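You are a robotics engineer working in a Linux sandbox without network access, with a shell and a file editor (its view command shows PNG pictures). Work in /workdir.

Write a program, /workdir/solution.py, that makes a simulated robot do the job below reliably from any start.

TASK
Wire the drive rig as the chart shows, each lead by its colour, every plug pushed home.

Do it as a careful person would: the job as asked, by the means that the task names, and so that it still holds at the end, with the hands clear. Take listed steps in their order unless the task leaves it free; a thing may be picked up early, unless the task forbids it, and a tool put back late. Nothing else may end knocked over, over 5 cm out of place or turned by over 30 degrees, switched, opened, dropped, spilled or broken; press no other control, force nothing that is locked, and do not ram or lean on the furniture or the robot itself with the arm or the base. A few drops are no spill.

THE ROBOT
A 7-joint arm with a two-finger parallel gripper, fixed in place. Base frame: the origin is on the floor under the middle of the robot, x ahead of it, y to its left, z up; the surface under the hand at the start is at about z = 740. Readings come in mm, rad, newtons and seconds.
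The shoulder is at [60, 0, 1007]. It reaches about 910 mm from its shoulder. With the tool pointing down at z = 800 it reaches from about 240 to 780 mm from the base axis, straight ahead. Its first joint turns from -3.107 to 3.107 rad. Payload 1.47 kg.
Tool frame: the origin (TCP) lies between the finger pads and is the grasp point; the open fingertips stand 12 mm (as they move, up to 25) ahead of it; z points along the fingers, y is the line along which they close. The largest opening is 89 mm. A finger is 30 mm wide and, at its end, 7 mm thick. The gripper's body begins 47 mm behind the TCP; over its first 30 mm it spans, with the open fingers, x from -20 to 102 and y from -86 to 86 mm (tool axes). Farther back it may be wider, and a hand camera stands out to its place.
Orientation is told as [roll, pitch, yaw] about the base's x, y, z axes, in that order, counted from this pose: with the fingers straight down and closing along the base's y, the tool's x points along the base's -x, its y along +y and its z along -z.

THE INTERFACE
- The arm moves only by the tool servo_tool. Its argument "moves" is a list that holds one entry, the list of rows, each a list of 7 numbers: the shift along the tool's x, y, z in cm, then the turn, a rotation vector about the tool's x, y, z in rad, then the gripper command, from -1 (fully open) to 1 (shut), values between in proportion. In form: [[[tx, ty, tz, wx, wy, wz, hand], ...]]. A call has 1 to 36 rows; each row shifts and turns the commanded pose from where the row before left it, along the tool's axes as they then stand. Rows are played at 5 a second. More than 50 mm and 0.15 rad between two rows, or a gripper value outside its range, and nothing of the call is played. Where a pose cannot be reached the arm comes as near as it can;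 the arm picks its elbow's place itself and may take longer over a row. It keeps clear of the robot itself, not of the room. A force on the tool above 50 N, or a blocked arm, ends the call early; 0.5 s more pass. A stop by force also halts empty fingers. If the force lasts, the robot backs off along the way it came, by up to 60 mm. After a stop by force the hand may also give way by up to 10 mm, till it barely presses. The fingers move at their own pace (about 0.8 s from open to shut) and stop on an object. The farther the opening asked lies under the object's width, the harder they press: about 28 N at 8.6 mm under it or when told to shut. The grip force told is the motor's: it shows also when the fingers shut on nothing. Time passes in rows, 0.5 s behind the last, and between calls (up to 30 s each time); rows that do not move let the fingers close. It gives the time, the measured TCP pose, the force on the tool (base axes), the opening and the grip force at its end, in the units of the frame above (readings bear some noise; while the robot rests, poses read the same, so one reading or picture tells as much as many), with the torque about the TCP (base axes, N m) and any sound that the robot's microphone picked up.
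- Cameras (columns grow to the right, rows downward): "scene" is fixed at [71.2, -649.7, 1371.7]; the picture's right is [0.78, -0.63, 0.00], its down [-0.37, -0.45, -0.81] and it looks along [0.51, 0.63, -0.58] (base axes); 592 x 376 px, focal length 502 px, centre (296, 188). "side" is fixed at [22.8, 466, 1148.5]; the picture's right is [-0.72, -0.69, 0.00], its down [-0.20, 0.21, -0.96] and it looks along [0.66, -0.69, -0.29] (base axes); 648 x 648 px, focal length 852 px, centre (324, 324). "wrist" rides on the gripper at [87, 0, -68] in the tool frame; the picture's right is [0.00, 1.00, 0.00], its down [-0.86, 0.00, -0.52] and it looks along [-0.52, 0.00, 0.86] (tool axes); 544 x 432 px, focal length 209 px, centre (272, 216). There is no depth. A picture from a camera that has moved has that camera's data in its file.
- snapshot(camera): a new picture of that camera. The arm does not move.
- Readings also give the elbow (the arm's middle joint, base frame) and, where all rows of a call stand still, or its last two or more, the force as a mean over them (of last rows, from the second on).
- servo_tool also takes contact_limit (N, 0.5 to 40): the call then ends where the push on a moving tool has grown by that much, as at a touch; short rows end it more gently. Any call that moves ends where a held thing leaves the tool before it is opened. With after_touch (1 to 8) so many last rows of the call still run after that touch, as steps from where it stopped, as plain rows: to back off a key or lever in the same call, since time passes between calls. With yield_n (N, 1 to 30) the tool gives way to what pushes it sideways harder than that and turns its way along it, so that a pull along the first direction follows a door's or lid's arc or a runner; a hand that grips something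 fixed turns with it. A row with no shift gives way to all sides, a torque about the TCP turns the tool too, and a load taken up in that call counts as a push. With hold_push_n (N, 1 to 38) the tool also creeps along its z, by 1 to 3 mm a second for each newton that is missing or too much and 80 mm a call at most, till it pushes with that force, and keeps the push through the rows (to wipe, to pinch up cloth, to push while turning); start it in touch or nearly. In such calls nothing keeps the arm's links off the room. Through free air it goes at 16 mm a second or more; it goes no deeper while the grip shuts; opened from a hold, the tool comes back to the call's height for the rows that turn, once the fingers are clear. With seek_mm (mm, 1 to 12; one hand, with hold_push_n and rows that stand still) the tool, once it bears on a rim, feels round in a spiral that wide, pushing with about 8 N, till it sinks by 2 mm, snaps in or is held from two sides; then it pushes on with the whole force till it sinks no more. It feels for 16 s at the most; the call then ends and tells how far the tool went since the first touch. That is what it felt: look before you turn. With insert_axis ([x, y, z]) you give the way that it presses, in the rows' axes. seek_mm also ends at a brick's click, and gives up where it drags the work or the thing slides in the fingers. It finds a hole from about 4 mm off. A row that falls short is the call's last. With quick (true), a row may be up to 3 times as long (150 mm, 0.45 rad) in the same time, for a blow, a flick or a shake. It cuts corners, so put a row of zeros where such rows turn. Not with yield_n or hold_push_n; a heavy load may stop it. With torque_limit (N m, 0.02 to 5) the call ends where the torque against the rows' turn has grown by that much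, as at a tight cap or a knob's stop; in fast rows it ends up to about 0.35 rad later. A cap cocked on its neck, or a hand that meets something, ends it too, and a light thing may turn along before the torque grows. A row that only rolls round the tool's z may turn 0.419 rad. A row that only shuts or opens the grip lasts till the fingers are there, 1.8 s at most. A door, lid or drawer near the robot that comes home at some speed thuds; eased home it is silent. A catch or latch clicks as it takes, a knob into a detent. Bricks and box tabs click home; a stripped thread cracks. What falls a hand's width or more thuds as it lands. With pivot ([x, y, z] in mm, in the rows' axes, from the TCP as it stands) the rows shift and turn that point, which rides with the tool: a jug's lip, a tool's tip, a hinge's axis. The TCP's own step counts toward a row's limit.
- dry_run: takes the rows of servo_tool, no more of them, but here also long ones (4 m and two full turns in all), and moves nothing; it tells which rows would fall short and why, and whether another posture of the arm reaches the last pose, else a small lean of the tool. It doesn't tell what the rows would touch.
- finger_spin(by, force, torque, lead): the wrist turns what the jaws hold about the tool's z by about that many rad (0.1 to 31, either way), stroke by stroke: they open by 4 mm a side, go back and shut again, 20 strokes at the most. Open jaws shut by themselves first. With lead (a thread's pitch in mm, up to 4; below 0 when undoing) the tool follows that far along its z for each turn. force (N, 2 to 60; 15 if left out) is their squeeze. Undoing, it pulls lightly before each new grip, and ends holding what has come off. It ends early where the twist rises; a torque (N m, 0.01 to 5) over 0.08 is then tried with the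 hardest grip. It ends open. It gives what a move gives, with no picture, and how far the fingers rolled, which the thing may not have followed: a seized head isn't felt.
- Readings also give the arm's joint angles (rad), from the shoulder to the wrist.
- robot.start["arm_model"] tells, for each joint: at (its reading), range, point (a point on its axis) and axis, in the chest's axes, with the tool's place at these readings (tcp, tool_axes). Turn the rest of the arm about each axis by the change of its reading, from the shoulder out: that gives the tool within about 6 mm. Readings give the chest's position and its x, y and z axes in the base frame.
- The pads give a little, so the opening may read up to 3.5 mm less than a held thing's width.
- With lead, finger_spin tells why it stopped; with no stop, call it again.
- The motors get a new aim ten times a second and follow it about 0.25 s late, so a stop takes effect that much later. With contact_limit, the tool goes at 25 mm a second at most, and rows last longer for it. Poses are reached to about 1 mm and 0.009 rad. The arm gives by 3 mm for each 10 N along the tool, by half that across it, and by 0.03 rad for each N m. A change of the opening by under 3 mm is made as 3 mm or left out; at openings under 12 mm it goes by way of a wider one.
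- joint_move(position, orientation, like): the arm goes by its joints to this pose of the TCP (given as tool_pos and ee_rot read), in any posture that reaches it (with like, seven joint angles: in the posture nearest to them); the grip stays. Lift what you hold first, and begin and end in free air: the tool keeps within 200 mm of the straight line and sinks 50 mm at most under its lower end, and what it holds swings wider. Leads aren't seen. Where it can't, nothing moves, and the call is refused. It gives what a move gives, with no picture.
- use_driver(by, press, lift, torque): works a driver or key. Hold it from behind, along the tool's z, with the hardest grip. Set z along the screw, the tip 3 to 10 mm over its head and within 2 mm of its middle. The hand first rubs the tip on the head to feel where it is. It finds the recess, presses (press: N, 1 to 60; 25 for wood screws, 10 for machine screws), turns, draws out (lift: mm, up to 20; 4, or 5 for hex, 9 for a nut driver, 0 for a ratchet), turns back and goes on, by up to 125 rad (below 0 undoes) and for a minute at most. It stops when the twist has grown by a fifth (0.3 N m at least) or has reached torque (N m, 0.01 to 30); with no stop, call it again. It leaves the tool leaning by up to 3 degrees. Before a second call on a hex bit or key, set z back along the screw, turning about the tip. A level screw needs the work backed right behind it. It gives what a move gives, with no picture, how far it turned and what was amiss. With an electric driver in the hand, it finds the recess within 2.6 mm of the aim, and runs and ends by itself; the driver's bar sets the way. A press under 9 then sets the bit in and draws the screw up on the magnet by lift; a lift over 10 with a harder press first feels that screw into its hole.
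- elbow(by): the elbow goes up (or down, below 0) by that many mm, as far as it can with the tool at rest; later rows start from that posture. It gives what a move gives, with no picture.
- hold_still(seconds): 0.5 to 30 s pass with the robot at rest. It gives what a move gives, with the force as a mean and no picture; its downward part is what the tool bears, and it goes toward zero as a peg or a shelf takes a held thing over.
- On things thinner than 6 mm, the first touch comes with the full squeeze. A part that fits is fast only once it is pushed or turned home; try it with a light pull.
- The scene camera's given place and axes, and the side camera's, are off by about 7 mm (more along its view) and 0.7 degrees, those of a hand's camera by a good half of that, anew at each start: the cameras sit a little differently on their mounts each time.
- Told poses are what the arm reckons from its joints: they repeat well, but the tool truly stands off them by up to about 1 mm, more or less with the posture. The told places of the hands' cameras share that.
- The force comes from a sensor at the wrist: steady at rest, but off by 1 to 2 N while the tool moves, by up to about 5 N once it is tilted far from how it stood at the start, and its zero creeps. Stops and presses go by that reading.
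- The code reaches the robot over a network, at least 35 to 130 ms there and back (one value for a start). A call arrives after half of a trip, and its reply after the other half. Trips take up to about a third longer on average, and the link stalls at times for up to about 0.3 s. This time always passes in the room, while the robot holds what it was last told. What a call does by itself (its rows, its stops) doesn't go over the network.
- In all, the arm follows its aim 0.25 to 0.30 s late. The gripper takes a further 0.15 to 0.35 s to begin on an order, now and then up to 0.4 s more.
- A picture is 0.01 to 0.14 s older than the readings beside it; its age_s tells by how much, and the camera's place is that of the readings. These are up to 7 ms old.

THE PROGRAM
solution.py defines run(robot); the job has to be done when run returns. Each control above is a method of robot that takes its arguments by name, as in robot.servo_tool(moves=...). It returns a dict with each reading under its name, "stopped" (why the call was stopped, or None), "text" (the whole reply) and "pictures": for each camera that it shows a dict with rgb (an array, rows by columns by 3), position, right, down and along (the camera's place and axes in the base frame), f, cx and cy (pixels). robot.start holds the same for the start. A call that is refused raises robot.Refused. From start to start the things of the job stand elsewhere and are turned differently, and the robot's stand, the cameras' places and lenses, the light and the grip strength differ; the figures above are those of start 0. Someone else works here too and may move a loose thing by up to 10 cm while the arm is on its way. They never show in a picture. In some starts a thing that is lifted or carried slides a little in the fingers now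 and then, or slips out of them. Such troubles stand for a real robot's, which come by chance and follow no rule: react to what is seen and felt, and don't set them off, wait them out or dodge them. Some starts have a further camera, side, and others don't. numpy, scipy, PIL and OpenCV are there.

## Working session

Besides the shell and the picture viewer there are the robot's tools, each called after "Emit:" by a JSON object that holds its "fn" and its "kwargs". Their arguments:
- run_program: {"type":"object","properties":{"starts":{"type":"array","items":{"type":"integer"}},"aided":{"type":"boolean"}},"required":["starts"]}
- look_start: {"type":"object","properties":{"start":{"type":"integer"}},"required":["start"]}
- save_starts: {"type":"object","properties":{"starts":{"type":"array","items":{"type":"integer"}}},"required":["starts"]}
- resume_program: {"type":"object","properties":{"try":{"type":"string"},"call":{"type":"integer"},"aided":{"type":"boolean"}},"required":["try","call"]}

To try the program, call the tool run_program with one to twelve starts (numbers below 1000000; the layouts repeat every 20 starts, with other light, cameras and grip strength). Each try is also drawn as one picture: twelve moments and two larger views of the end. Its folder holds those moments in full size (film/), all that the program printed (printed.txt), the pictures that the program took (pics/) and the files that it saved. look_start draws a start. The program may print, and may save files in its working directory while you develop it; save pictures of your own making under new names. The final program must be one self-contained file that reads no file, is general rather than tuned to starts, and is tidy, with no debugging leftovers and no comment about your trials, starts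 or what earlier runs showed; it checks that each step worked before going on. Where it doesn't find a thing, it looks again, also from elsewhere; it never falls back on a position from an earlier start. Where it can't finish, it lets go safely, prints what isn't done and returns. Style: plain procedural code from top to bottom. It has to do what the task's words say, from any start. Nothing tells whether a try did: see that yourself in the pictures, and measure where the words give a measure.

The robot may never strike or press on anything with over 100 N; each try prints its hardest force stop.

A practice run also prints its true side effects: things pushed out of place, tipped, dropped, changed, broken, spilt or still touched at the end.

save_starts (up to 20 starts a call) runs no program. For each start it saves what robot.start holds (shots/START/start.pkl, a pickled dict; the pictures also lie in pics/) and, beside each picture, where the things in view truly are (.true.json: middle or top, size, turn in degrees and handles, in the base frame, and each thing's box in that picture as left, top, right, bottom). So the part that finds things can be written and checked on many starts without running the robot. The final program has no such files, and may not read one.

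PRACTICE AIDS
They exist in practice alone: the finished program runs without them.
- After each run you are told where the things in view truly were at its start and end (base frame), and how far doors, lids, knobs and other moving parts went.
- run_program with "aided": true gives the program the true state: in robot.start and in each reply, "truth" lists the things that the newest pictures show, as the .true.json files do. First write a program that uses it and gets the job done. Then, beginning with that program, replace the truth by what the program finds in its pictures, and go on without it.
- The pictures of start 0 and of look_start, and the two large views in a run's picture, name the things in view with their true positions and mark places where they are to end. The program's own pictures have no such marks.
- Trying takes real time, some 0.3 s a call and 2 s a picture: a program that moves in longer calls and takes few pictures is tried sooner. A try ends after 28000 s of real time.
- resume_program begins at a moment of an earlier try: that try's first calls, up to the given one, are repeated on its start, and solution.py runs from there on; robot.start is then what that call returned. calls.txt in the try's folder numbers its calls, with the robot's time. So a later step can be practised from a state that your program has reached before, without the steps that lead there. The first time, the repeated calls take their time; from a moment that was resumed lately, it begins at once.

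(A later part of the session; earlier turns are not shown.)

```bash
cd /workdir && cat src/c_pic.py src/d_rig.py src/e_plug.py
```

```text
# ---------------------------------------------------------------- pictures

def make_view(job, picture):
    axes = Rotation.from_matrix(np.array([picture["right"], picture["down"], picture["along"]]).T)
    told = np.eye(4)
    told[:3, :3], told[:3, 3] = axes.as_matrix(), picture["position"]
    return SimpleNamespace(rgb=np.asarray(picture["rgb"], np.float32), told=told, camera=told @ job.mount_error,
                           focal=picture["f"], centre=np.array([picture["cx"], picture["cy"]]) - 0.5, tool=job.tool)


def look(job):
    view = make_view(job, job.robot.snapshot(camera="wrist")["pictures"]["wrist"])
    job.recent_views = job.recent_views[-4:] + [view]
    return view


def look_from(job, goal):
    travel(job, goal)
    return look(job)


def to_pixels(view, local):
    """Pixels of points given in the camera's axes; far outside the picture for those behind it."""
    depth = local[..., 2:]
    return np.where(depth > 5, local[..., :2] * view.focal / np.maximum(depth, 5) + view.centre, -1000)


def project(view, points):
    return to_pixels(view, apply(inv(view.camera), points))


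def rays(view, pixels):
    flat = (pixels - view.centre) / view.focal
    return unit(np.concatenate([flat, np.ones_like(flat[..., :1])], -1))


def sample(image, pixels, blank=0.0, method=cv2.INTER_LINEAR):
    """The image's values at an array of pixels."""
    flat = pixels.reshape(-1, 2).astype(np.float32)
    padded = np.resize(flat, (len(flat) // 256 + 1, 256, 2))
    values = cv2.remap(image, padded, None, method, borderValue=(blank,) * 4)
    return values.reshape((-1,) + image.shape[2:])[:len(flat)].reshape(pixels.shape[:-1] + image.shape[2:])


def chroma(rgb):
    """The logarithms of red over green and of blue over green."""
    level = np.log(cv2.GaussianBlur(rgb, (0, 0), 0.6) + 4)
    return level[..., [0, 2]] - level[..., 1:2]


def ramp(values, none, full):
    return np.clip((values - none) / (full - none), 0, 1)


def colour_map(job, view, colour):
    """How far each pixel has the colour, from 0 to 1."""
    red, blue = np.moveaxis(chroma(view.rgb) - job.colour_cast, -1, 0)
    if colour == "blue":
        match = ramp(blue + 0.6 * red, 0.14, 0.25) * ramp(red, -0.08, -0.18)
    elif colour == "green":
        match = ramp(red + blue, -0.54, -0.74) * ramp(blue, -0.05, -0.22) * ramp(red, 0.05, -0.15)
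    elif colour == "red":
        match = ramp(red, 0.3, 0.7) * ramp(blue + 0.3 * red, -0.2, 0.0)
    elif colour == "orange":
        match = ramp(red, 0.12, 0.32) * ramp(blue + 0.3 * red, -0.1, -0.3) * ramp(blue + 3.5 * red, -0.2, 0.2)
    elif colour == "yellow":
        match = ramp(red, -0.05, 0.05) * ramp(blue + 3.5 * red, 0.2, -0.1)
    elif colour == "grey":
        match = ramp(np.hypot(red, blue), 0.22, 0.12)
    else:
        match = ramp(np.hypot(red - TABLE_CHROMA[0], blue - TABLE_CHROMA[1]), 0.22, 0.12)
    return match.astype(np.float32)


def measure_colour_cast(job, views, points):
    """The camera's colour cast, from the commonest bluish colour at these points of the table."""
    seen = np.concatenate([sample(chroma(view.rgb), project(view, points), np.nan) for view in views])
    typical = np.median(seen[seen[:, 1] - seen[:, 0] > 0.2], 0)
    job.colour_cast = np.nan_to_num(typical - TABLE_CHROMA)


# ---------------------------------------------------------------- the rig and the chart

def spot_rig(job, view):
    """The rig's rough pose from the colours of its tops, and how well they match."""
    measure_colour_cast(job, [view], grid(np.arange(350, 750, 10), np.arange(-500, 300, 10), [TABLE_Z]))
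    grey, table = colour_map(job, view, "grey"), colour_map(job, view, "table")
    light = view.rgb.mean(-1) / np.median(view.rgb.mean(-1)[table > 0.5])
    marks = [
        (colour_map(job, view, "yellow"), np.r_[grid([3, 53], range(280, 346, 12), [72]),
                                                grid(range(4, 56, 12), [279, 343], [72])]),
        (grey * ramp(light, 1.1, 1.5), grid([4, 76], range(144, 250, 17), [74])),
        (grey, grid([4, 35, 66], range(-105, 110, 30), [80])),
        (1 - table, grid([4, 40], range(-252, -152, 24), [72])),
        (table, np.r_[grid([-14], range(-250, 350, 50), [0]), grid([10, 45], [366], [72])]),
        (table, np.r_[grid([90], range(-100, 110, 50), [85]), grid([95], range(150, 350, 48), [74])]),
    ]

    def score(numbers):
        rigs = pose(np.c_[numbers[:, :2], np.full(len(numbers), TABLE_Z)], numbers[:, 2:] * [0, 0, 1])
        return np.mean([sample(image, project(view, apply(rigs, points))).mean(1) for image, points in marks], 0)

    tries = grid(np.arange(280, 720, 8), np.arange(-520, 250, 8), np.arange(-0.3, 0.31, 0.06))
    (x, y, yaw), match = climb(score, tries[np.argsort(-score(tries))[:4]], (5, 5, 0.03), 15)
    return pose((x, y, TABLE_Z), (0, 0, yaw)), match


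def find_rig(job):
    """Look over the table from high up until the rig is seen."""
    for x, y in ((480, -100), (480, 120), (420, -320), (580, -100)):
        view = look_from(job, hand_pose((x, y, 1100), np.arctan2(y, x - SHOULDER[0]) + 0.3))
        rig, match = spot_rig(job, view)
        if match > 0.65:
            job.rig = rig
            return True
    return False


def survey(job):
    """Pictures of the rig from all sides; the first four look at its front panels."""
    stations = [((-55, -130, 110), 0.7, (0, 0, 0)), ((-55, 30, 110), 0.9, (0, 0.3, 0)),
                ((-45, 290, 120), 0.4, (0.25, 0, 0)), ((-50, 200, 135), -0.7, (0, 0, 0)),
                ((0, 20, 160), -1.5, (0, -0.3, 0)), ((70, 160, 200), np.pi, (0, -0.35, 0)),
                ((70, -110, 200), np.pi, (0, -0.35, 0)), ((-20, -60, 150), 2.0, (-0.3, 0, 0))]
    views = {}
    for index in (0, 1, 2, 7, 6, 5, 4, 3):
        views[index] = look_from(job, job.rig @ hand_pose(*stations[index]))
    return [views[index] for index in sorted(views)]


def match_features(job, views):
    """Pairs of rays that meet, from features matched on the table, the panels and the tops."""
    sift, pairs = cv2.SIFT_create(contrastThreshold=0.02), []
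    planes = [((-170, 380, 5), (0, -0.7, 0), (0.7, 0, 0), (980, 600)),
              ((0, 360, 95), (0, -0.5, 0), (0, 0, -0.5), (1280, 200)),
              ((-20, 370, 73), (0, -0.5, 0), (0.5, 0, 0), (1300, 260))]
    for corner, right, down, (width, height) in planes:
        steps = np.array([right, down])
        spots = apply(job.rig, corner + np.stack(np.meshgrid(range(width), range(height)), -1) @ steps)
        found = []
        for index, view in enumerate(views):
            flat = sample(view.rgb.mean(-1) + 1, project(view, spots), method=cv2.INTER_CUBIC)
            inside = cv2.erode(np.uint8(flat > 0), np.ones((15, 15)))
            keys, marks = sift.detectAndCompute(np.uint8(np.clip(flat * 105 / np.median(view.rgb), 0, 255)), inside)
            if len(keys) > 2:
                places = np.array([key.pt for key in keys]) - 0.25
                found.append((index, places, marks, rays(view, project(view, apply(job.rig, corner + places @ steps)))))
        for (one, places, marks, ways), (other, places2, marks2, ways2) in combinations(found, 2):
            for best, next_best in cv2.BFMatcher().knnMatch(marks, marks2, k=2):
                here, there = best.queryIdx, best.trainIdx
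                if best.distance < 0.7 * next_best.distance and norm(places[here] - places2[there]) < 50:
                    pairs.append([one, other, *ways[here], *ways2[there]])
    return np.array(pairs).reshape(-1, 8)


def calibrate(job, views):
    """Find how the camera sits on its mount, so that matched rays meet."""
    pairs = match_features(job, views)
    one, other = pairs[:, 0].astype(int), pairs[:, 1].astype(int)
    told = np.array([view.told for view in views])

    def misses(error):
        cameras = told @ pose(error[:3], error[3:])
        first = np.einsum("nij,nj->ni", cameras[one, :3, :3], pairs[:, 2:5])
        second = np.einsum("nij,nj->ni", cameras[other, :3, :3], pairs[:, 5:8])
        base = cameras[other, :3, 3] - cameras[one, :3, 3]
        scale = np.hypot(norm(np.cross(base, first), axis=1), norm(np.cross(base, second), axis=1))
        return np.r_[(np.cross(first, second) * base).sum(1) / scale * views[0].focal, error[:3] / 20, error[3:] / 0.05]

    error = np.zeros(6)
    for tolerance in (2.0, 0.4):
        error = least_squares(misses, error, loss="cauchy", f_scale=tolerance, x_scale=[1] * 3 + [0.005] * 3).x
    job.mount_error = pose(error[:3], error[3:])
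    for view in views:
        view.camera = view.told @ job.mount_error


def fit_sockets(job, views):
    """The rig's exact pose from its dark sockets, and how well they match."""
    inner, outer = [], []
    for name, (y, width, height) in SOCKETS.items():
        if not name.startswith("motor"):
            angles = np.arange(12) * np.pi / 6
            ring = np.c_[np.zeros(12), np.cos(angles), np.sin(angles)]
            ring /= 1 if width == height else np.abs(ring).max(1, keepdims=True)
            inner.append([0, y, SOCKET_Z] + ring * [0, width / 2 - 0.8, height / 2 - 0.8])
            outer.append([0, y, SOCKET_Z] + ring * [0, width / 2 + 0.8, height / 2 + 0.8])
    rims = np.concatenate(inner + outer)
    images = [np.log(view.rgb.mean(-1) + 10) for view in views]

    def score(numbers):
        points = apply(job.rig @ pose(numbers[:, :3], numbers[:, 3:] * [0, 0, 1]), rims)
        total = 0
        for view, image in zip(views, images):
            dark, light = np.split(sample(image, project(view, points), np.nan), 2, axis=1)
            total += np.tanh(2 * np.nan_to_num(light - dark)).mean(1)
        return total / len(views)

    tries = np.array(list(product(np.arange(-18, 19, 2.0), np.arange(-18, 19, 2.0), (-4, 0, 4),
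                                  np.arange(-0.04, 0.041, 0.01))))
    best, match = climb(score, tries[np.argsort(-score(tries))[:6]], (1.5, 1.5, 1.5, 0.006))
    return job.rig @ pose(best[:3], (0, 0, best[3])), match


def find_chart(job, views):
    """Measure where the chart's lower edge stands behind the rig, if these views show it."""
    xs, ys = np.arange(130, 480, 2.0), np.arange(-500, 600, 5.0)
    points = grid(xs, ys, [0])
    white, seen = np.zeros(len(points)), np.zeros(len(points))
    for view in views:
        light = view.rgb.mean(-1)
        table = colour_map(job, view, "table")
        card = colour_map(job, view, "grey") * ramp(light / np.median(light[table > 0.5]), 1.0, 1.25)
        pixels = project(view, apply(job.rig, points))
        clear = ~hidden(apply(inv(job.rig), view.camera[:3, 3]), points, UNITS + [[-8] * 3, [8] * 3])
        white += sample(card, pixels) * clear
        seen += sample(card + table, pixels) * clear
    state = np.where(seen > 0.5, 2 * white / np.maximum(seen, 0.5) - 1, 0).reshape(len(xs), len(ys))
    edges = np.array([state[i:i + 8].mean(0) - state[i - 4:i].mean(0) for i in range(4, len(xs) - 8)])
    foot = np.c_[xs[4 + edges.argmax(0)], ys][edges.max(0) > 1.5]
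    lines = [(slope, offset) for slope in np.arange(-0.6, 0.6, 0.02) for offset in foot[:, 0] - slope * foot[:, 1]]
    fits = [np.abs(foot[:, 0] - slope * foot[:, 1] - offset) < 4 for slope, offset in lines]
    foot = foot[max(fits, key=np.sum)] if fits else foot
    if len(foot) >= 30:
        slope, offset = np.polyfit(foot[:, 1], foot[:, 0], 1)
        job.chart = job.rig @ pose((offset, 0, 0), (0, CHART_LEAN, -np.arctan(slope)))
        job.chart_box = np.array([[[0, foot[0, 1] - 40, -50], [200, foot[-1, 1] + 40, CHART_HEIGHT]]])


# ---------------------------------------------------------------- seeing plugs

def plug_boxes(colour):
    """The body, the nose and the nose's tip."""
    body = np.array(BODY[colour]) / 2
    boxes = [[-body, body]]
    for length, width, height in NOSE[colour]:
        start = boxes[-1][1][0]
        boxes.append([(start, -width / 2, -height / 2), (start + length, width / 2, height / 2)])
    return np.array(boxes)


def nose_length(colour):
    return sum(length for length, _, _ in NOSE[colour])


def plug_edges(colour):
    """Points along a plug's edges, with the way each edge runs, its two faces, its radius and its part."""
    axes, edges = np.eye(3), []
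    for index, (low, high) in enumerate(plug_boxes(colour)[:1 if colour == "red" else None]):
        radius, part, counts = [(ROUNDING, "body", (7, 5, 4)), (0, "nose", (3, 4, 2)), (0, "nose", (0, 4, 0))][index]
        for along, first, second in product(range(3), (-1, 1), (-1, 1)):
            faces = first * axes[along - 1], second * axes[along - 2]
            if index < 2 or second > 0 and along == 2 or first > 0 and along == 1:
                for step in np.linspace(-1, 1, 2 * counts[along] + 1)[1::2]:
                    point = (low + high) / 2 + ((high - low) / 2 - radius) * (sum(faces) + step * axes[along])
                    edges.append((point, axes[along], *faces, radius, part))
    rods = [(-15.0, 3.7, "tail"), (-18.0, 3.2, "tail"), (-21.0, 2.7, "tail")]
    rods += [(x, 2.75, "nose") for x in (13.5, 15.5, 17.5, 19.5)] if colour == "red" else []
    for (x, radius, part), side in product(rods, (-1, 1)):
        edges.append((x * axes[0], side * axes[0], np.zeros(3), np.zeros(3), radius, part))
    if colour == "red":
        edges += [(19.75 * axes[0], side * axes[1], axes[0], -axes[0], 2.75, "nose") for side in (-1, 1)]
    return [np.array(column) for column in zip(*edges)]


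def outline_match(view, image, colour, edges, plugs, coarse):
    """For each pose of a plug, how well its edges lie on those of a picture (colours and colour map)."""
    points, along, face, other_face, radius, part = edges
    to_camera = inv(view.camera) @ plugs
    eye = inv(to_camera)[:, None, :3, 3]
    pixel = norm(eye, axis=-1, keepdims=True) / view.focal
    sight = unit(eye - points)
    across = np.cross(along, sight)
    length = norm(across, axis=-1)
    across = unit(across) * np.where((across * (face + other_face)).sum(-1, keepdims=True) < 0, -1, 1)
    facing, other_facing = (sight * face).sum(-1), (sight * other_face).sum(-1)
    rim, fold = facing * other_facing <= 0, ramp(np.minimum(facing, other_facing), 0.08, 0.3)
    spots = points + radius[:, None] * np.where(rim[..., None], across, unit(face + other_face))
    boxes = plug_boxes(colour)
    length *= (part == "body") | ~hidden(eye, spots, boxes[:1 if colour == "red" else None] + [[0.4], [-0.4]])

    def at(spots):
        return sample(image, to_pixels(view, apply(to_camera, spots)))

    def mean(values, weights):
        return (values * weights * length).sum(1) / ((weights * length).sum(1) + 1)

    reach = across * pixel
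    coloured = at(spots - 1.8 * reach)[..., 3] - at(spots + 2.8 * reach)[..., 3]
    body = at(grid([-9, -3, 3], [-3, 3], [0]))[..., 3].mean(1)
    nose = at(grid([19, 22], [0], [0]))[..., 3].mean(1)
    match = (mean(coloured, rim * (part == "body")) + 0.3 * mean(coloured, part == "tail")
             + 0.4 * (body - 1) - 0.25 * nose)
    if coarse:
        return match
    step = norm(at(spots - 0.7 * reach)[..., :3] - at(spots + 0.7 * reach)[..., :3], axis=-1)
    sharp = step / (step + 0.35)
    return (0.6 * match + mean(sharp * coloured.clip(0), rim * (part == "body"))
            + 0.7 * mean(sharp, (rim + fold) * (part == "nose"))
            + ((sharp - 0.25) * fold * length * (part == "body")).sum(1) / 30)


def plug_matcher(job, views, colour):
    """A function that tells how well plug poses agree with these views."""
    edges = plug_edges(colour)
    images = [np.dstack([view.rgb / np.median(view.rgb), colour_map(job, view, colour)]) for view in views]

    def match(plugs, coarse=False):
        return np.mean([outline_match(view, image, colour, edges, plugs, coarse)
                        for view, image in zip(views, images)], 0)
    return match


def fit_loose_plug(job, views, colour, near):
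    """The pose of the plug that lies near this point, and how well it matches."""
    match = plug_matcher(job, views, colour)
    corners = grid(*plug_boxes(colour)[0].T * 0.95)

    def score(numbers, coarse=False):
        plugs = pose(numbers[:, :3], numbers[:, 3:])
        height = apply(plugs, corners)[..., 2].min(1) - job.rig[2, 3]
        tilt = np.hypot(np.sin(2 * numbers[:, 3]) / 2, numbers[:, 4])
        return (match(plugs, coarse) + 0.05 * np.minimum(height + 0.5, 0)
                - 0.015 * np.log1p((tilt / 0.04) ** 2) - 0.03 * np.log1p(height ** 2)
                - 0.04 * np.sin(numbers[:, 3]) ** 2)

    random = np.random.default_rng(0)
    tries = random.normal([*near, 0, 0, 0], [3, 3, 3, 0.4, 0.3, 0], (3000, 6))
    tries[:, 5] = random.uniform(-np.pi, np.pi, len(tries))
    rough, _ = climb(lambda numbers: score(numbers, True), tries[np.argsort(-score(tries, True))[:5]],
                     (2, 2, 2, 0.3, 0.2, 0.2), 10, 50)
    starts = [[*rough[:3], roll, *rough[4:]] for roll in (-0.8, -0.4, 0, 0.4, 0.8, np.pi / 2)]
    best, _ = climb(score, starts, (0.8, 0.8, 1.2, 0.12, 0.12, 0.05), 22, 40)
    plug = pose(best[:3], best[3:])
    return plug, match(plug[None])[0]


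def fit_held_plug(job, view, colour, expected):
    """The pose of the plug in the tool's frame, and how well it matches."""
    match = plug_matcher(job, [view], colour)

    def held(numbers):
        return pose(expected[:3, 3] + numbers[..., :3]) @ pose((0, 0, 0), numbers[..., 3:] * [0, 1, 0]) @ (
            pose(-expected[:3, 3]) @ expected @ pose((0, 0, 0), numbers[..., 3:] * [1, 0, 1]))

    def score(numbers):
        doubt = np.log1p((numbers / [1.5, 1, 1.5, 0.1, 0.05, 0.03]) ** 2).sum(1)
        return match(view.tool @ held(numbers)) - 0.02 * doubt

    tries = np.random.default_rng(0).normal(0, [5, 0.7, 4, 0.15, 0.3, 0.03], (3000, 6))
    starts = np.r_[np.zeros((1, 6)), tries[np.argsort(-score(tries))[:4]]]
    best, _ = climb(score, starts, (1, 0.5, 1, 0.08, 0.06, 0.02), 25, 50)
    return held(best), match(view.tool @ held(best[None]))[0]


def spot_plugs(job, views, colour):
    """Points where the views show a patch of this colour as thick as a plug that isn't plugged in yet."""
    depths = [cv2.distanceTransform(np.uint8(colour_map(job, view, colour) > 0.5), cv2.DIST_L2, 5) for view in views]
    view, to_rig, spots = views[0], inv(job.rig), []
    eye = apply(to_rig, view.camera[:3, 3])
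    smooth = cv2.GaussianBlur(depths[0], (0, 0), 1.5)
    for row, column in np.argwhere((smooth == cv2.dilate(smooth, np.ones((9, 9)))) & (smooth > 1.3)):
        way = (to_rig @ view.camera)[:3, :3] @ rays(view, np.array([column, row], float))
        if way[2] > -0.3:
            continue
        line = eye + np.outer((np.arange(7, 110, 2.0) - eye[2]) / way[2], way)
        if any(norm(line - seat(name)[:3, 3], axis=1).min() < 14 for name in plugged_ends(job, colour)):
            continue
        line = line[~hidden(eye, line, UNITS) & (np.abs(line[:, :2] - [100, 40]) < [300, 520]).all(1)]
        if job.chart is not None and len(line):
            line = line[box_distance(apply(inv(job.chart) @ job.rig, line), job.chart_box) > 3]
        if len(line):
            points = apply(job.rig, line if len(views) > 1 else line[:1])
            thickness = np.min([(sample(depth, project(each, points)) - 1) * apply(inv(each.camera), points)[:, 2]
                                / each.focal for each, depth in zip(views, depths)], 0)
            best = np.argmax(thickness - 0.01 * points[:, 2])
            if 4 < thickness[best] < 18 and all(norm(points[best] - other) > 15 for other in spots):
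                spots.append(points[best])
    return spots


def seat(name):
    """The pose, in the rig's frame, of a plug that is home in this socket."""
    return pose((-12.5, SOCKETS[name][0], SOCKET_Z))


def plugged_ends(job, colour):
    return job.plugged & set(WIRING[colour])
```

```bash
cd /workdir && ls runs/036_start158 | head; cat dev/mk.sh; cat dev/st.py; cat dev/x5.py; sed -n 280,430p runs/036_start158/calls.txt | cut -c1-200
```

```text
calls.txt
film
film.png
pics
printed.txt
solution.py
cd /workdir; cat src/[a-g]_*.py > dev/cur.py; cat dev/cur.py dev/wrap.py > solution.py
# usage: python3 dev/st.py RUN experiment.py -> solution.py with the job state worked out from the pictures of RUN
import sys,glob,json,subprocess
subprocess.run('cat src/[a-g]_*.py > dev/cur.py',shell=True)
sys.path.insert(0,'dev')
import cur; from cur import *
fs=sorted(glob.glob(f'runs/{sys.argv[1]}/pics/*_wrist.json'),key=lambda f:int(f.split('/')[-1].split('_')[0]))[1:]
it=iter(fs)
def lf(job,goal):
    f=next(it); p=json.load(open(f)); p['rgb']=cv2.imread(f[:-4]+'png')[...,::-1]; return make_view(job,p)
cur.look_from=lf
job=new_job(SimpleNamespace(start=dict(tool_pos=[0,0,0],ee_rot=[0,0,0])))
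print(measure_scene(job),job.rig[:3,3])
st={k:getattr(job,k).tolist() for k in('rig','mount_error','colour_cast','chart','chart_box') if getattr(job,k,None) is not None}
pre=f"""

STATE={st!r}
def restore(robot,grip):
    job=new_job(robot); job.grip=grip
    for k,v in STATE.items(): setattr(job,k,np.array(v))
    v=look(job); job.lens=SimpleNamespace(mount=inv(v.tool)@v.camera,focal=v.focal,centre=v.centre)
    return job
"""
open('solution.py','w').write(open('dev/cur.py').read()+pre+open(sys.argv[2]).read()+open('dev/wrap.py').read())


def run(robot):
    job=restore(robot,1-2*25/FULL_OPENING)
    def say(t):
        r=job.reading; tool=job.tool; axis=tool[:3,2]; fl=tool[:3,3]-247*axis-SHOULDER; j=fl-76*unit(fl-axis*(fl@axis))
        print(t,r['tool_pos'],r['ee_rot'],r['joint angles'],'flange',fl.round(),round(norm(fl[:2])),round(norm(j)),r['text'].split('out of reach')[-1][30:130].replace('\n',' ') if fell_short(r) else '')
    def dry(t,path):
        r=robot.dry_run(moves=[rows_along(job,path[:-1:len(path)//30+1]+path[-1:])]); print('  dry',t,r['text'][:150].replace('\n',' '))
    say('start')
    rest=hand_pose((min(430, job.rig[0, 3] - 20), 0, TABLE_Z + 340), np.pi)
    out=unit((job.tool[:3,3]-SHOULDER)*[1,1,0])
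    dry('out',path_between(job.tool,shifted(job.tool,40*out),10))
    dry('down',path_between(job.tool,shifted(job.tool,(0,0,-10)),10))
    up=hand_pose(job.tool[:3,3],yaw_and_lean(job.tool)[0])
    dry('upright',path_between(job.tool,up,10))
    print(move(job,up,10,10)); say('upright')
    print(travel(job,rest)); say('rest')
    note(job, job.robot.joint_move(position=job.reading["tool_pos"], orientation=job.reading["ee_rot"], like=[0, -0.3, 0, 2, 0, 1.4, 0])); say('jm')
280 654.1 s dry_run
281 655.1 s servo_tool
282 657.0 s servo_tool
283 659.2 s servo_tool
284 660.7 s servo_tool
285 662.3 s servo_tool
286 677.1 s servo_tool
287 677.9 s servo_tool
288 678.1 s snapshot
289 681.0 s servo_tool
290 682.2 s servo_tool
291 684.7 s servo_tool
292 699.1 s servo_tool
293 700.8 s servo_tool
294 701.9 s servo_tool
295 702.9 s servo_tool
296 704.0 s servo_tool
297 704.8 s servo_tool
298 706.7 s servo_tool
299 708.1 s servo_tool
300 710.2 s servo_tool
301 710.3 s snapshot
302 712.4 s servo_tool
303 712.7 s snapshot
304 717.6 s servo_tool
305 717.7 s snapshot
306 720.0 s servo_tool
307 720.1 s snapshot
308 723.7 s dry_run
309 730.4 s servo_tool
310 730.5 s snapshot
311 734.5 s dry_run
312 735.5 s servo_tool
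313 737.4 s servo_tool
314 739.4 s servo_tool
315 741.1 s servo_tool
316 742.9 s servo_tool
317 752.6 s servo_tool
318 761.0 s servo_tool
319 761.1 s snapshot
320 763.8 s servo_tool
321 765.0 s servo_tool
322 767.6 s servo_tool
323 776.9 s servo_tool
324 778.4 s servo_tool
325 779.8 s servo_tool
326 781.9 s servo_tool
327 782.0 s snapshot
328 783.9 s servo_tool
329 784.0 s snapshot
330 785.8 s servo_tool
331 785.9 s snapshot
332 787.2 s servo_tool
333 789.2 s servo_tool
334 792.3 s servo_tool
335 793.8 s servo_tool
336 795.4 s servo_tool
337 796.5 s servo_tool
338 797.7 s servo_tool
339 798.6 s servo_tool
340 799.4 s servo_tool
341 800.3 s servo_tool
342 802.1 s servo_tool
343 803.6 s servo_tool
344 805.7 s servo_tool
345 805.8 s snapshot
346 808.6 s servo_tool
347 808.7 s snapshot
348 809.9 s servo_tool
349 812.0 s servo_tool
350 815.0 s servo_tool
351 816.7 s servo_tool
352 818.4 s servo_tool
353 819.4 s servo_tool
354 820.3 s servo_tool
355 822.1 s servo_tool
356 823.6 s servo_tool
357 825.6 s servo_tool
358 825.7 s snapshot
359 828.6 s servo_tool
360 828.7 s snapshot
361 830.1 s servo_tool
362 832.2 s servo_tool
363 835.0 s servo_tool
364 836.5 s servo_tool
365 837.9 s servo_tool
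366 839.0 s servo_tool
367 840.0 s servo_tool
368 841.3 s servo_tool
369 842.3 s servo_tool
370 843.2 s servo_tool
371 845.0 s servo_tool
372 846.5 s servo_tool
373 850.4 s servo_tool
374 852.0 s joint_move
375 855.6 s servo_tool
376 855.7 s snapshot
377 858.0 s servo_tool
378 858.1 s snapshot
379 859.3 s servo_tool
380 861.3 s servo_tool
381 863.9 s servo_tool
382 865.4 s servo_tool
383 866.8 s servo_tool
384 868.9 s servo_tool
385 869.0 s snapshot
386 870.6 s servo_tool
387 872.6 s servo_tool
388 875.3 s servo_tool
389 876.7 s servo_tool
390 878.2 s servo_tool
391 880.2 s servo_tool
392 880.4 s snapshot
393 881.9 s servo_tool
394 884.0 s servo_tool
395 886.8 s servo_tool
396 888.5 s servo_tool
397 890.3 s servo_tool
398 891.4 s servo_tool
399 892.4 s servo_tool
400 893.5 s servo_tool
401 894.5 s servo_tool
402 896.0 s servo_tool
403 898.7 s servo_tool
404 902.1 s servo_tool
405 902.3 s snapshot
406 905.4 s servo_tool
407 906.7 s servo_tool
408 909.1 s servo_tool
409 911.0 s servo_tool
410 912.0 s servo_tool
411 912.9 s servo_tool
412 913.8 s servo_tool
413 915.7 s servo_tool
414 917.2 s servo_tool
415 919.2 s servo_tool
416 919.3 s snapshot
417 921.2 s servo_tool
418 921.3 s snapshot
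419 924.5 s servo_tool
420 924.6 s snapshot
421 926.8 s servo_tool
422 927.0 s snapshot
423 929.8 s servo_tool
424 929.9 s snapshot
425 932.4 s servo_tool
426 932.5 s snapshot
427 942.9 s dry_run
428 949.9 s servo_tool
429 950.0 s snapshot
430 959.7 s dry_run
```

```bash
cd /workdir && cat dev/mg.py; cat dev/wrap.py; cat dev/br.py; ls runs/036_start158/pics | grep png | tr '\n' ' ' | cut -c1-3500
```

```text
import sys,cv2,numpy as np,os
def mont(files,out,cols=3,scale=1.0,crop=None,label=True):
    ims=[]
    for f in files:
        im=cv2.imread(f) if isinstance(f,str) else f
        if crop: im=im[crop[1]:crop[3],crop[0]:crop[2]]
        im=cv2.resize(im,None,fx=scale,fy=scale,interpolation=cv2.INTER_CUBIC if scale>1 else cv2.INTER_AREA)
        if label and isinstance(f,str): cv2.putText(im,os.path.basename(f)[:-4],(4,16),0,0.5,(0,255,255),1)
        ims.append(im)
    H=max(i.shape[0] for i in ims);W=max(i.shape[1] for i in ims)
    ims=[cv2.copyMakeBorder(i,0,H-i.shape[0],0,W-i.shape[1],0) for i in ims]
    while len(ims)%cols: ims.append(ims[0]*0)
    cv2.imwrite(out,np.vstack([np.hstack(ims[i:i+cols]) for i in range(0,len(ims),cols)]))
if __name__=='__main__':
    import argparse
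    p=argparse.ArgumentParser(); p.add_argument('files',nargs='+'); p.add_argument('-o',default='v/m.png'); p.add_argument('-c',type=int,default=3); p.add_argument('-s',type=float,default=1); p.add_argument('--crop',type=int,nargs=4)
    a=p.parse_args(); mont(a.files,a.o,a.c,a.s,a.crop)


# ================================================================ development logging
import pickle as _pickle, traceback as _tb, time as _time
_LOG = []; _CAP = 1800
class _Proxy:
    def __init__(s, r):
        s._r = r; s.start = r.start; s.Refused = r.Refused; _LOG.append(('start', {}, _strip(r.start)))
    def __getattr__(s, n):
        f = getattr(s._r, n)
        def g(**k):
            if _LOG and _CLOCK() > _CAP: raise RuntimeError('time cap')
            r = f(**k); _LOG.append((n, k, _strip(r))); return r
        return g
def _CLOCK():
    return next(l[2]['clock'] for l in _LOG[::-1] if l[0][0] != '#' and 'clock' in l[2])
def _strip(r):
    r = dict(r)
    r['pictures'] = {c: {k: v for k, v in p.items() if k != 'rgb'} for c, p in r.get('pictures', {}).items()}
    return r
def _trace(name):
    f = globals()[name]
    def g(*a, **k):
        n0 = len(_LOG); r = f(*a, **k)
        keep = lambda x: [v if isinstance(v, (str, int, float, tuple, bool, np.bool_, type(None))) or (isinstance(v, np.ndarray) and v.size < 100) else ([getattr(q, 'n', None) for q in v] if isinstance(v, list) else getattr(v, 'n', None)) for v in x]
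        if name == 'plan_grasps':
            _LOG.append(('#' + name, dict(args=keep(a), n0=n0), r[:1])); return r
        if name == 'find_plug':
            _LOG.append(('#' + name, dict(args=keep(a), n0=n0), (r[0], None))); return r
        if name == 'make_view': r.n = len(_LOG) - 1; return r
        _LOG.append(('#' + name, dict(args=keep(a), n0=n0), keep([r])[0])); return r
    globals()[name] = g
for _n in ['make_view', 'spot_rig', 'fit_sockets', 'calibrate', 'find_chart', 'fit_plug', 'fit_loose_plug', 'fit_held_plug', 'plan_grasps', 'reachable', 'press_in', 'pick_up', 'insert', 'push_home', 'lay_down', 'gap_to_panel', 'deliver', 'slide_clear', 'follow_cord', 'ease_posture', 'connect', 'find_plug', 'carry']:
    if _n in globals(): _trace(_n)
_JOB = []
_new_job = new_job
def new_job(robot):
    j = _new_job(robot); _JOB.append(j); return j
_run = run
def run(robot):
    try:
        _run(_Proxy(robot))
    except Exception:
        print(_tb.format_exc()[-300:])
    finally:
        j = {k: v for k, v in vars(_JOB[0]).items() if k not in ('robot', 'reading', 'lens', 'recent_views')} if _JOB else {}
        _pickle.dump((_LOG, j), open('log.pkl', 'wb'))
        print('cpu', round(_time.process_time()), 'calls', sum(l[0][0] != '#' for l in _LOG), 'pics', sum(l[0] == 'snapshot' for l in _LOG))
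# brief timeline: one line per fetch
import sys; sys.path.insert(0,'dev')
from rd import *
from an import tp
def brief(run,t0=0,t1=1e9):
    L,j=pickle.load(open(f'runs/{run}/log.pkl','rb')); I=inv(j['rig']); job=SimpleNamespace(); clock=0; line=''; print('==',run,'rig',j['rig'][:2,3].round()); nl=0; lastfit=None
    def flush():
        nonlocal line
        if line and t0<=clock<=t1: print(line)
        line=''
    for i,(n,a,r) in enumerate(L):
        if n[0]!='#':
            clock=r.get('clock',clock)
            if 'tool_pos' in r: note(job,r)
            if n=='servo_tool':
                if r['stopped'] and ('50 N' in r['stopped'] or 'block' in r['stopped'] or 'left' in r['stopped']): line+=f" !![{i}]{r['stopped'][15:60]}"
                if 'hold_push_n' in a: line+=' seek'
                if r.get('heard'): line+=f" <{r['heard']}>"
            if n=='joint_move': line+=' JM'
            continue
        A=a['args']
        if n=='#fit_loose_plug': nl+=1; lastfit=r
        elif n=='#find_plug':
            flush(); line=f"[{i}] t{clock:.0f} {A[1]} ({nl} fits)"; nl=0
            if r[0] is None: line+=' NOT FOUND'
            else: q=pose_numbers(I@r[0]); line+=f" at {q[:3].round().astype(int)} rpy {np.degrees(q[3:]).round().astype(int)} m{lastfit[1]:.1f}"
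        elif n=='#plan_grasps': line+=f" g{r[0][0]:.0f}/{r[0][2]:.0f}" if r else ' NOGRASP'
        elif n=='#reachable' and not r: line+=' unr'
        elif n=='#pick_up': line+=f" pick w{job.reading['gripper_width']}" if r is not None else f" MISS[{i}]"; nl=0
        elif n=='#fit_held_plug': line+=f" held{r[1]:.1f}"
        elif n=='#carry' and not r: line+=f' CARRYFAIL[{i}]'
        elif n=='#insert': line+=f" {A[2]}:{'in' if r else 'FAIL[%d]'%i}"
        elif n=='#lay_down': line+=f" laid{apply(I,job.tool[:3,3]).round().astype(int)}"
        elif n=='#press_in': line+=' PRESS'
        elif n=='#gap_to_panel': line+=f" gap{'None' if r is None else round(r,1)}"
    flush(); print('end',clock)
if __name__=='__main__':
    for s in sys.argv[1:]:
        p=s.split(':'); brief(p[0],*map(float,p[1:]))
000_scene.png 000_side.png 000_wrist.png 004_wrist.png 007_wrist.png 009_wrist.png 012_wrist.png 014_wrist.png 017_wrist.png 019_wrist.png 022_wrist.png 024_wrist.png 028_wrist.png 031_wrist.png 033_wrist.png 037_wrist.png 048_wrist.png 064_wrist.png 067_wrist.png 069_wrist.png 071_wrist.png 075_wrist.png 085_wrist.png 1004_wrist.png 1010_wrist.png 1012_wrist.png 1014_wrist.png 1016_wrist.png 1018_wrist.png 101_wrist.png 1020_wrist.png 1023_wrist.png 1025_wrist.png 1027_wrist.png 1029_wrist.png 1031_wrist.png 1033_wrist.png 1035_wrist.png 1037_wrist.png 1039_wrist.png 103_wrist.png 1041_wrist.png 1043_wrist.png 1046_wrist.png 1048_wrist.png 1050_wrist.png 1052_wrist.png 1055_wrist.png 1057_wrist.png 1059_wrist.png 105_wrist.png 1061_wrist.png 1064_wrist.png 1066_wrist.png 1068_wrist.png 1071_wrist.png 1073_wrist.png 1075_wrist.png 1077_wrist.png 1079_wrist.png 107_wrist.png 1081_wrist.png 1083_wrist.png 1085_wrist.png 1101_wrist.png 1103_wrist.png 1114_wrist.png 1116_wrist.png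 111_wrist.png 1129_wrist.png 1131_wrist.png 1133_wrist.png 1135_wrist.png 1137_wrist.png 1139_wrist.png 1142_wrist.png 1151_wrist.png 1163_wrist.png 1165_wrist.png 1167_wrist.png 1170_wrist.png 1172_wrist.png 1175_wrist.png 1184_wrist.png 1190_wrist.png 1192_wrist.png 1194_wrist.png 1197_wrist.png 1205_wrist.png 1218_wrist.png 121_wrist.png 1220_wrist.png 1222_wrist.png 1224_wrist.png 1226_wrist.png 1229_wrist.png 1231_wrist.png 1233_wrist.png 1235_wrist.png 1239_wrist.png 1251_wrist.png 1257_wrist.png 1259_wrist.png 1261_wrist.png 1264_wrist.png 1273_wrist.png 1286_wrist.png 1288_wrist.png 1301_wrist.png 1303_wrist.png 1305_wrist.png 1307_wrist.png 1310_wrist.png 1319_wrist.png 1330_wrist.png 1332_wrist.png 1339_wrist.png 1346_wrist.png 135_wrist.png 1368_wrist.png 1370_wrist.png 1372_wrist.png 137_wrist.png 1386_wrist.png 1396_wrist.png 1398_wrist.png 1400_wrist.png 140_wrist.png 1414_wrist.png 1428_wrist.png 142_wrist.png 1430_wrist.png 1443_wrist.png 1445_wrist.png 1458_wrist.png 145_wrist.png 1460_wrist.png 1462_wrist.png 1464_wrist.png 1466_wrist.png 1468_wrist.png 1471_wrist.png 1478_wrist.png 1484_wrist.png 1486_wrist.png 1488_wrist.png 1491_wrist.png 1500_wrist.png 1507_wrist.png 1509_wrist.png 1511_wrist.png 1514_wrist.png 1523_wrist.png 1529_wrist.png 1531_wrist.png 1533_wrist.png 1536_wrist.png 1545_wrist.png 1556_wrist.png 1558_wrist.png 155_wrist.png 1560_wrist.png 1562_wrist.png 1564_wrist.png 1567_wrist.png 1579_wrist.png 1586_wrist.png 1588_wrist.png 1590_wrist.png 1593_wrist.png 1601_wrist.png 1612_wrist.png 1614_wrist.png 1616_wrist.png 1618_wrist.png 1620_wrist.png 1622_wrist.png 1624_wrist.png 1626_wrist.png 1628_wrist.png 1631_wrist.png 1639_wrist.png 1652_wrist.png 1654_wrist.png 1667_wrist.png 1669_wrist.png 167_wrist.png 1682_wrist.png 1685_wrist.png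 1687_wrist.png 1689_wrist.png 1691_wrist.png 1694_wrist.png 169_wrist.png 1708_wrist.png 1716_wrist.png 1718_wrist.png 171_wrist.png 1720_wrist.png 1723_wrist.png 1732_wrist.png 173_wrist.png 1740_wrist.png 1742_wrist.png 1744_wrist.png 1747_wrist.png 1761_wrist.png 1767_wrist.png 1769_wrist.png 1771_wrist.png 1774_wrist.png 177_wrist.png 1783_wrist.png 1789_wrist.png 1791_wrist.png 1793_wrist.png 1796_wrist.png 1805_wrist.png 1813_wrist.png 1815_wrist.png 1817_wrist.png 1820_wrist.png 1829_wrist.png 1836_wrist.png 1838_wrist.png 1840_wrist.png 1843_wrist.png 1850_wrist.png 1858_wrist.png 1860_wrist.png 1862_wrist.png 1865_wrist.png 1879_wrist.png 187_wrist.png 1885_wrist.png 1887_wrist.png 18
```

```bash
cd /workdir && ls runs/036_start158/pics | grep 'wrist.png' | sed 's/_wrist.png//' | sort -n | awk '$1>280 && $1<520' | tr '\n' ' '; cd runs/036_start158/pics; python3 ../../../dev/mg.py $(ls | grep 'wrist.png' | sed 's/_wrist.png//' | sort -n | awk '$1>=420 && $1<470 {printf "%03d_wrist.png ", $1}') -c 3 -s 0.9 -o /workdir/v/m.png
```

```text
282 284 287 298 312 314 317 319 322 332 345 347 350 352 355 365 373 375 377 392 394 405 407 424 426 433 440 454 465 467 469 471 473 475 479 486 492 494 497 500 506 508 510 513 
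```

View /workdir/v/m.png

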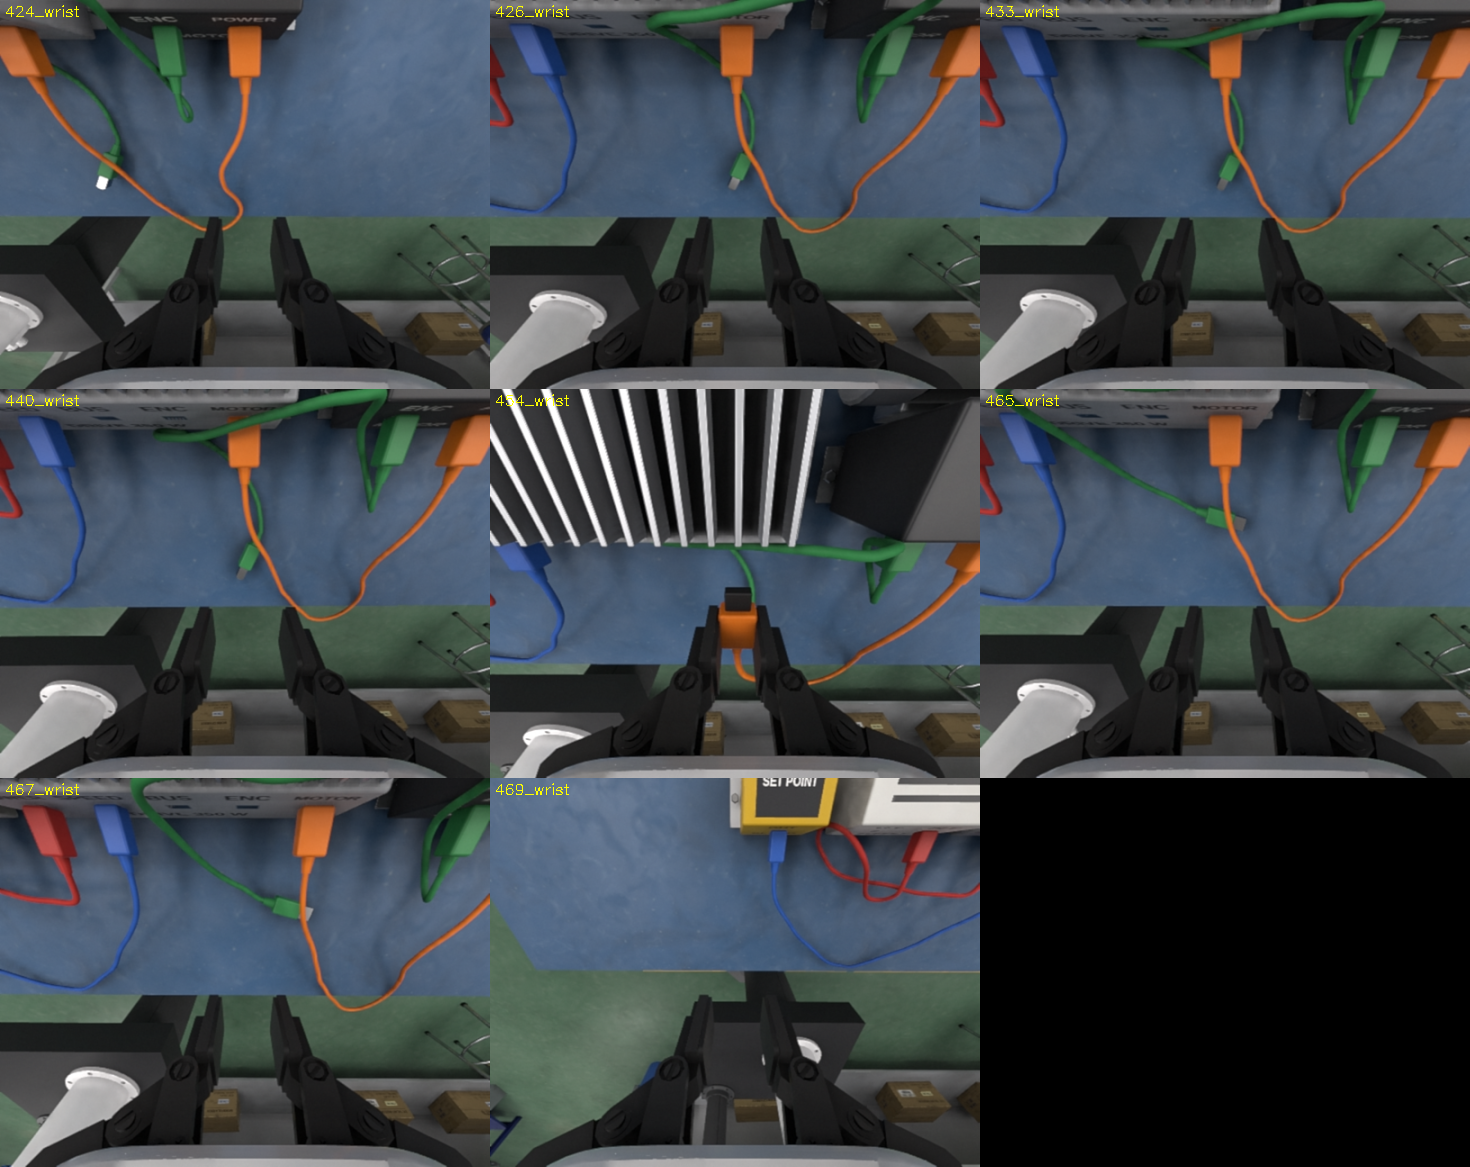

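```bash
cd /workdir && ls runs/036_start158/pics | grep 'wrist.png' | sed 's/_wrist.png//' | sort -n | awk '$1>130 && $1<380' | tr '\n' ' '; cd runs/036_start158/pics; python3 ../../../dev/mg.py $(ls | grep 'wrist.png' | sed 's/_wrist.png//' | sort -n | awk '$1>=135 && $1<378 {printf "%03d_wrist.png ", $1}') -c 7 -s 0.5 -o /workdir/v/m.png
```

```text
135 137 140 142 145 155 167 169 171 173 177 187 198 201 203 205 207 209 213 221 227 229 231 235 249 256 258 260 263 273 280 282 284 287 298 312 314 317 319 322 332 345 347 350 352 355 365 373 375 377 
```

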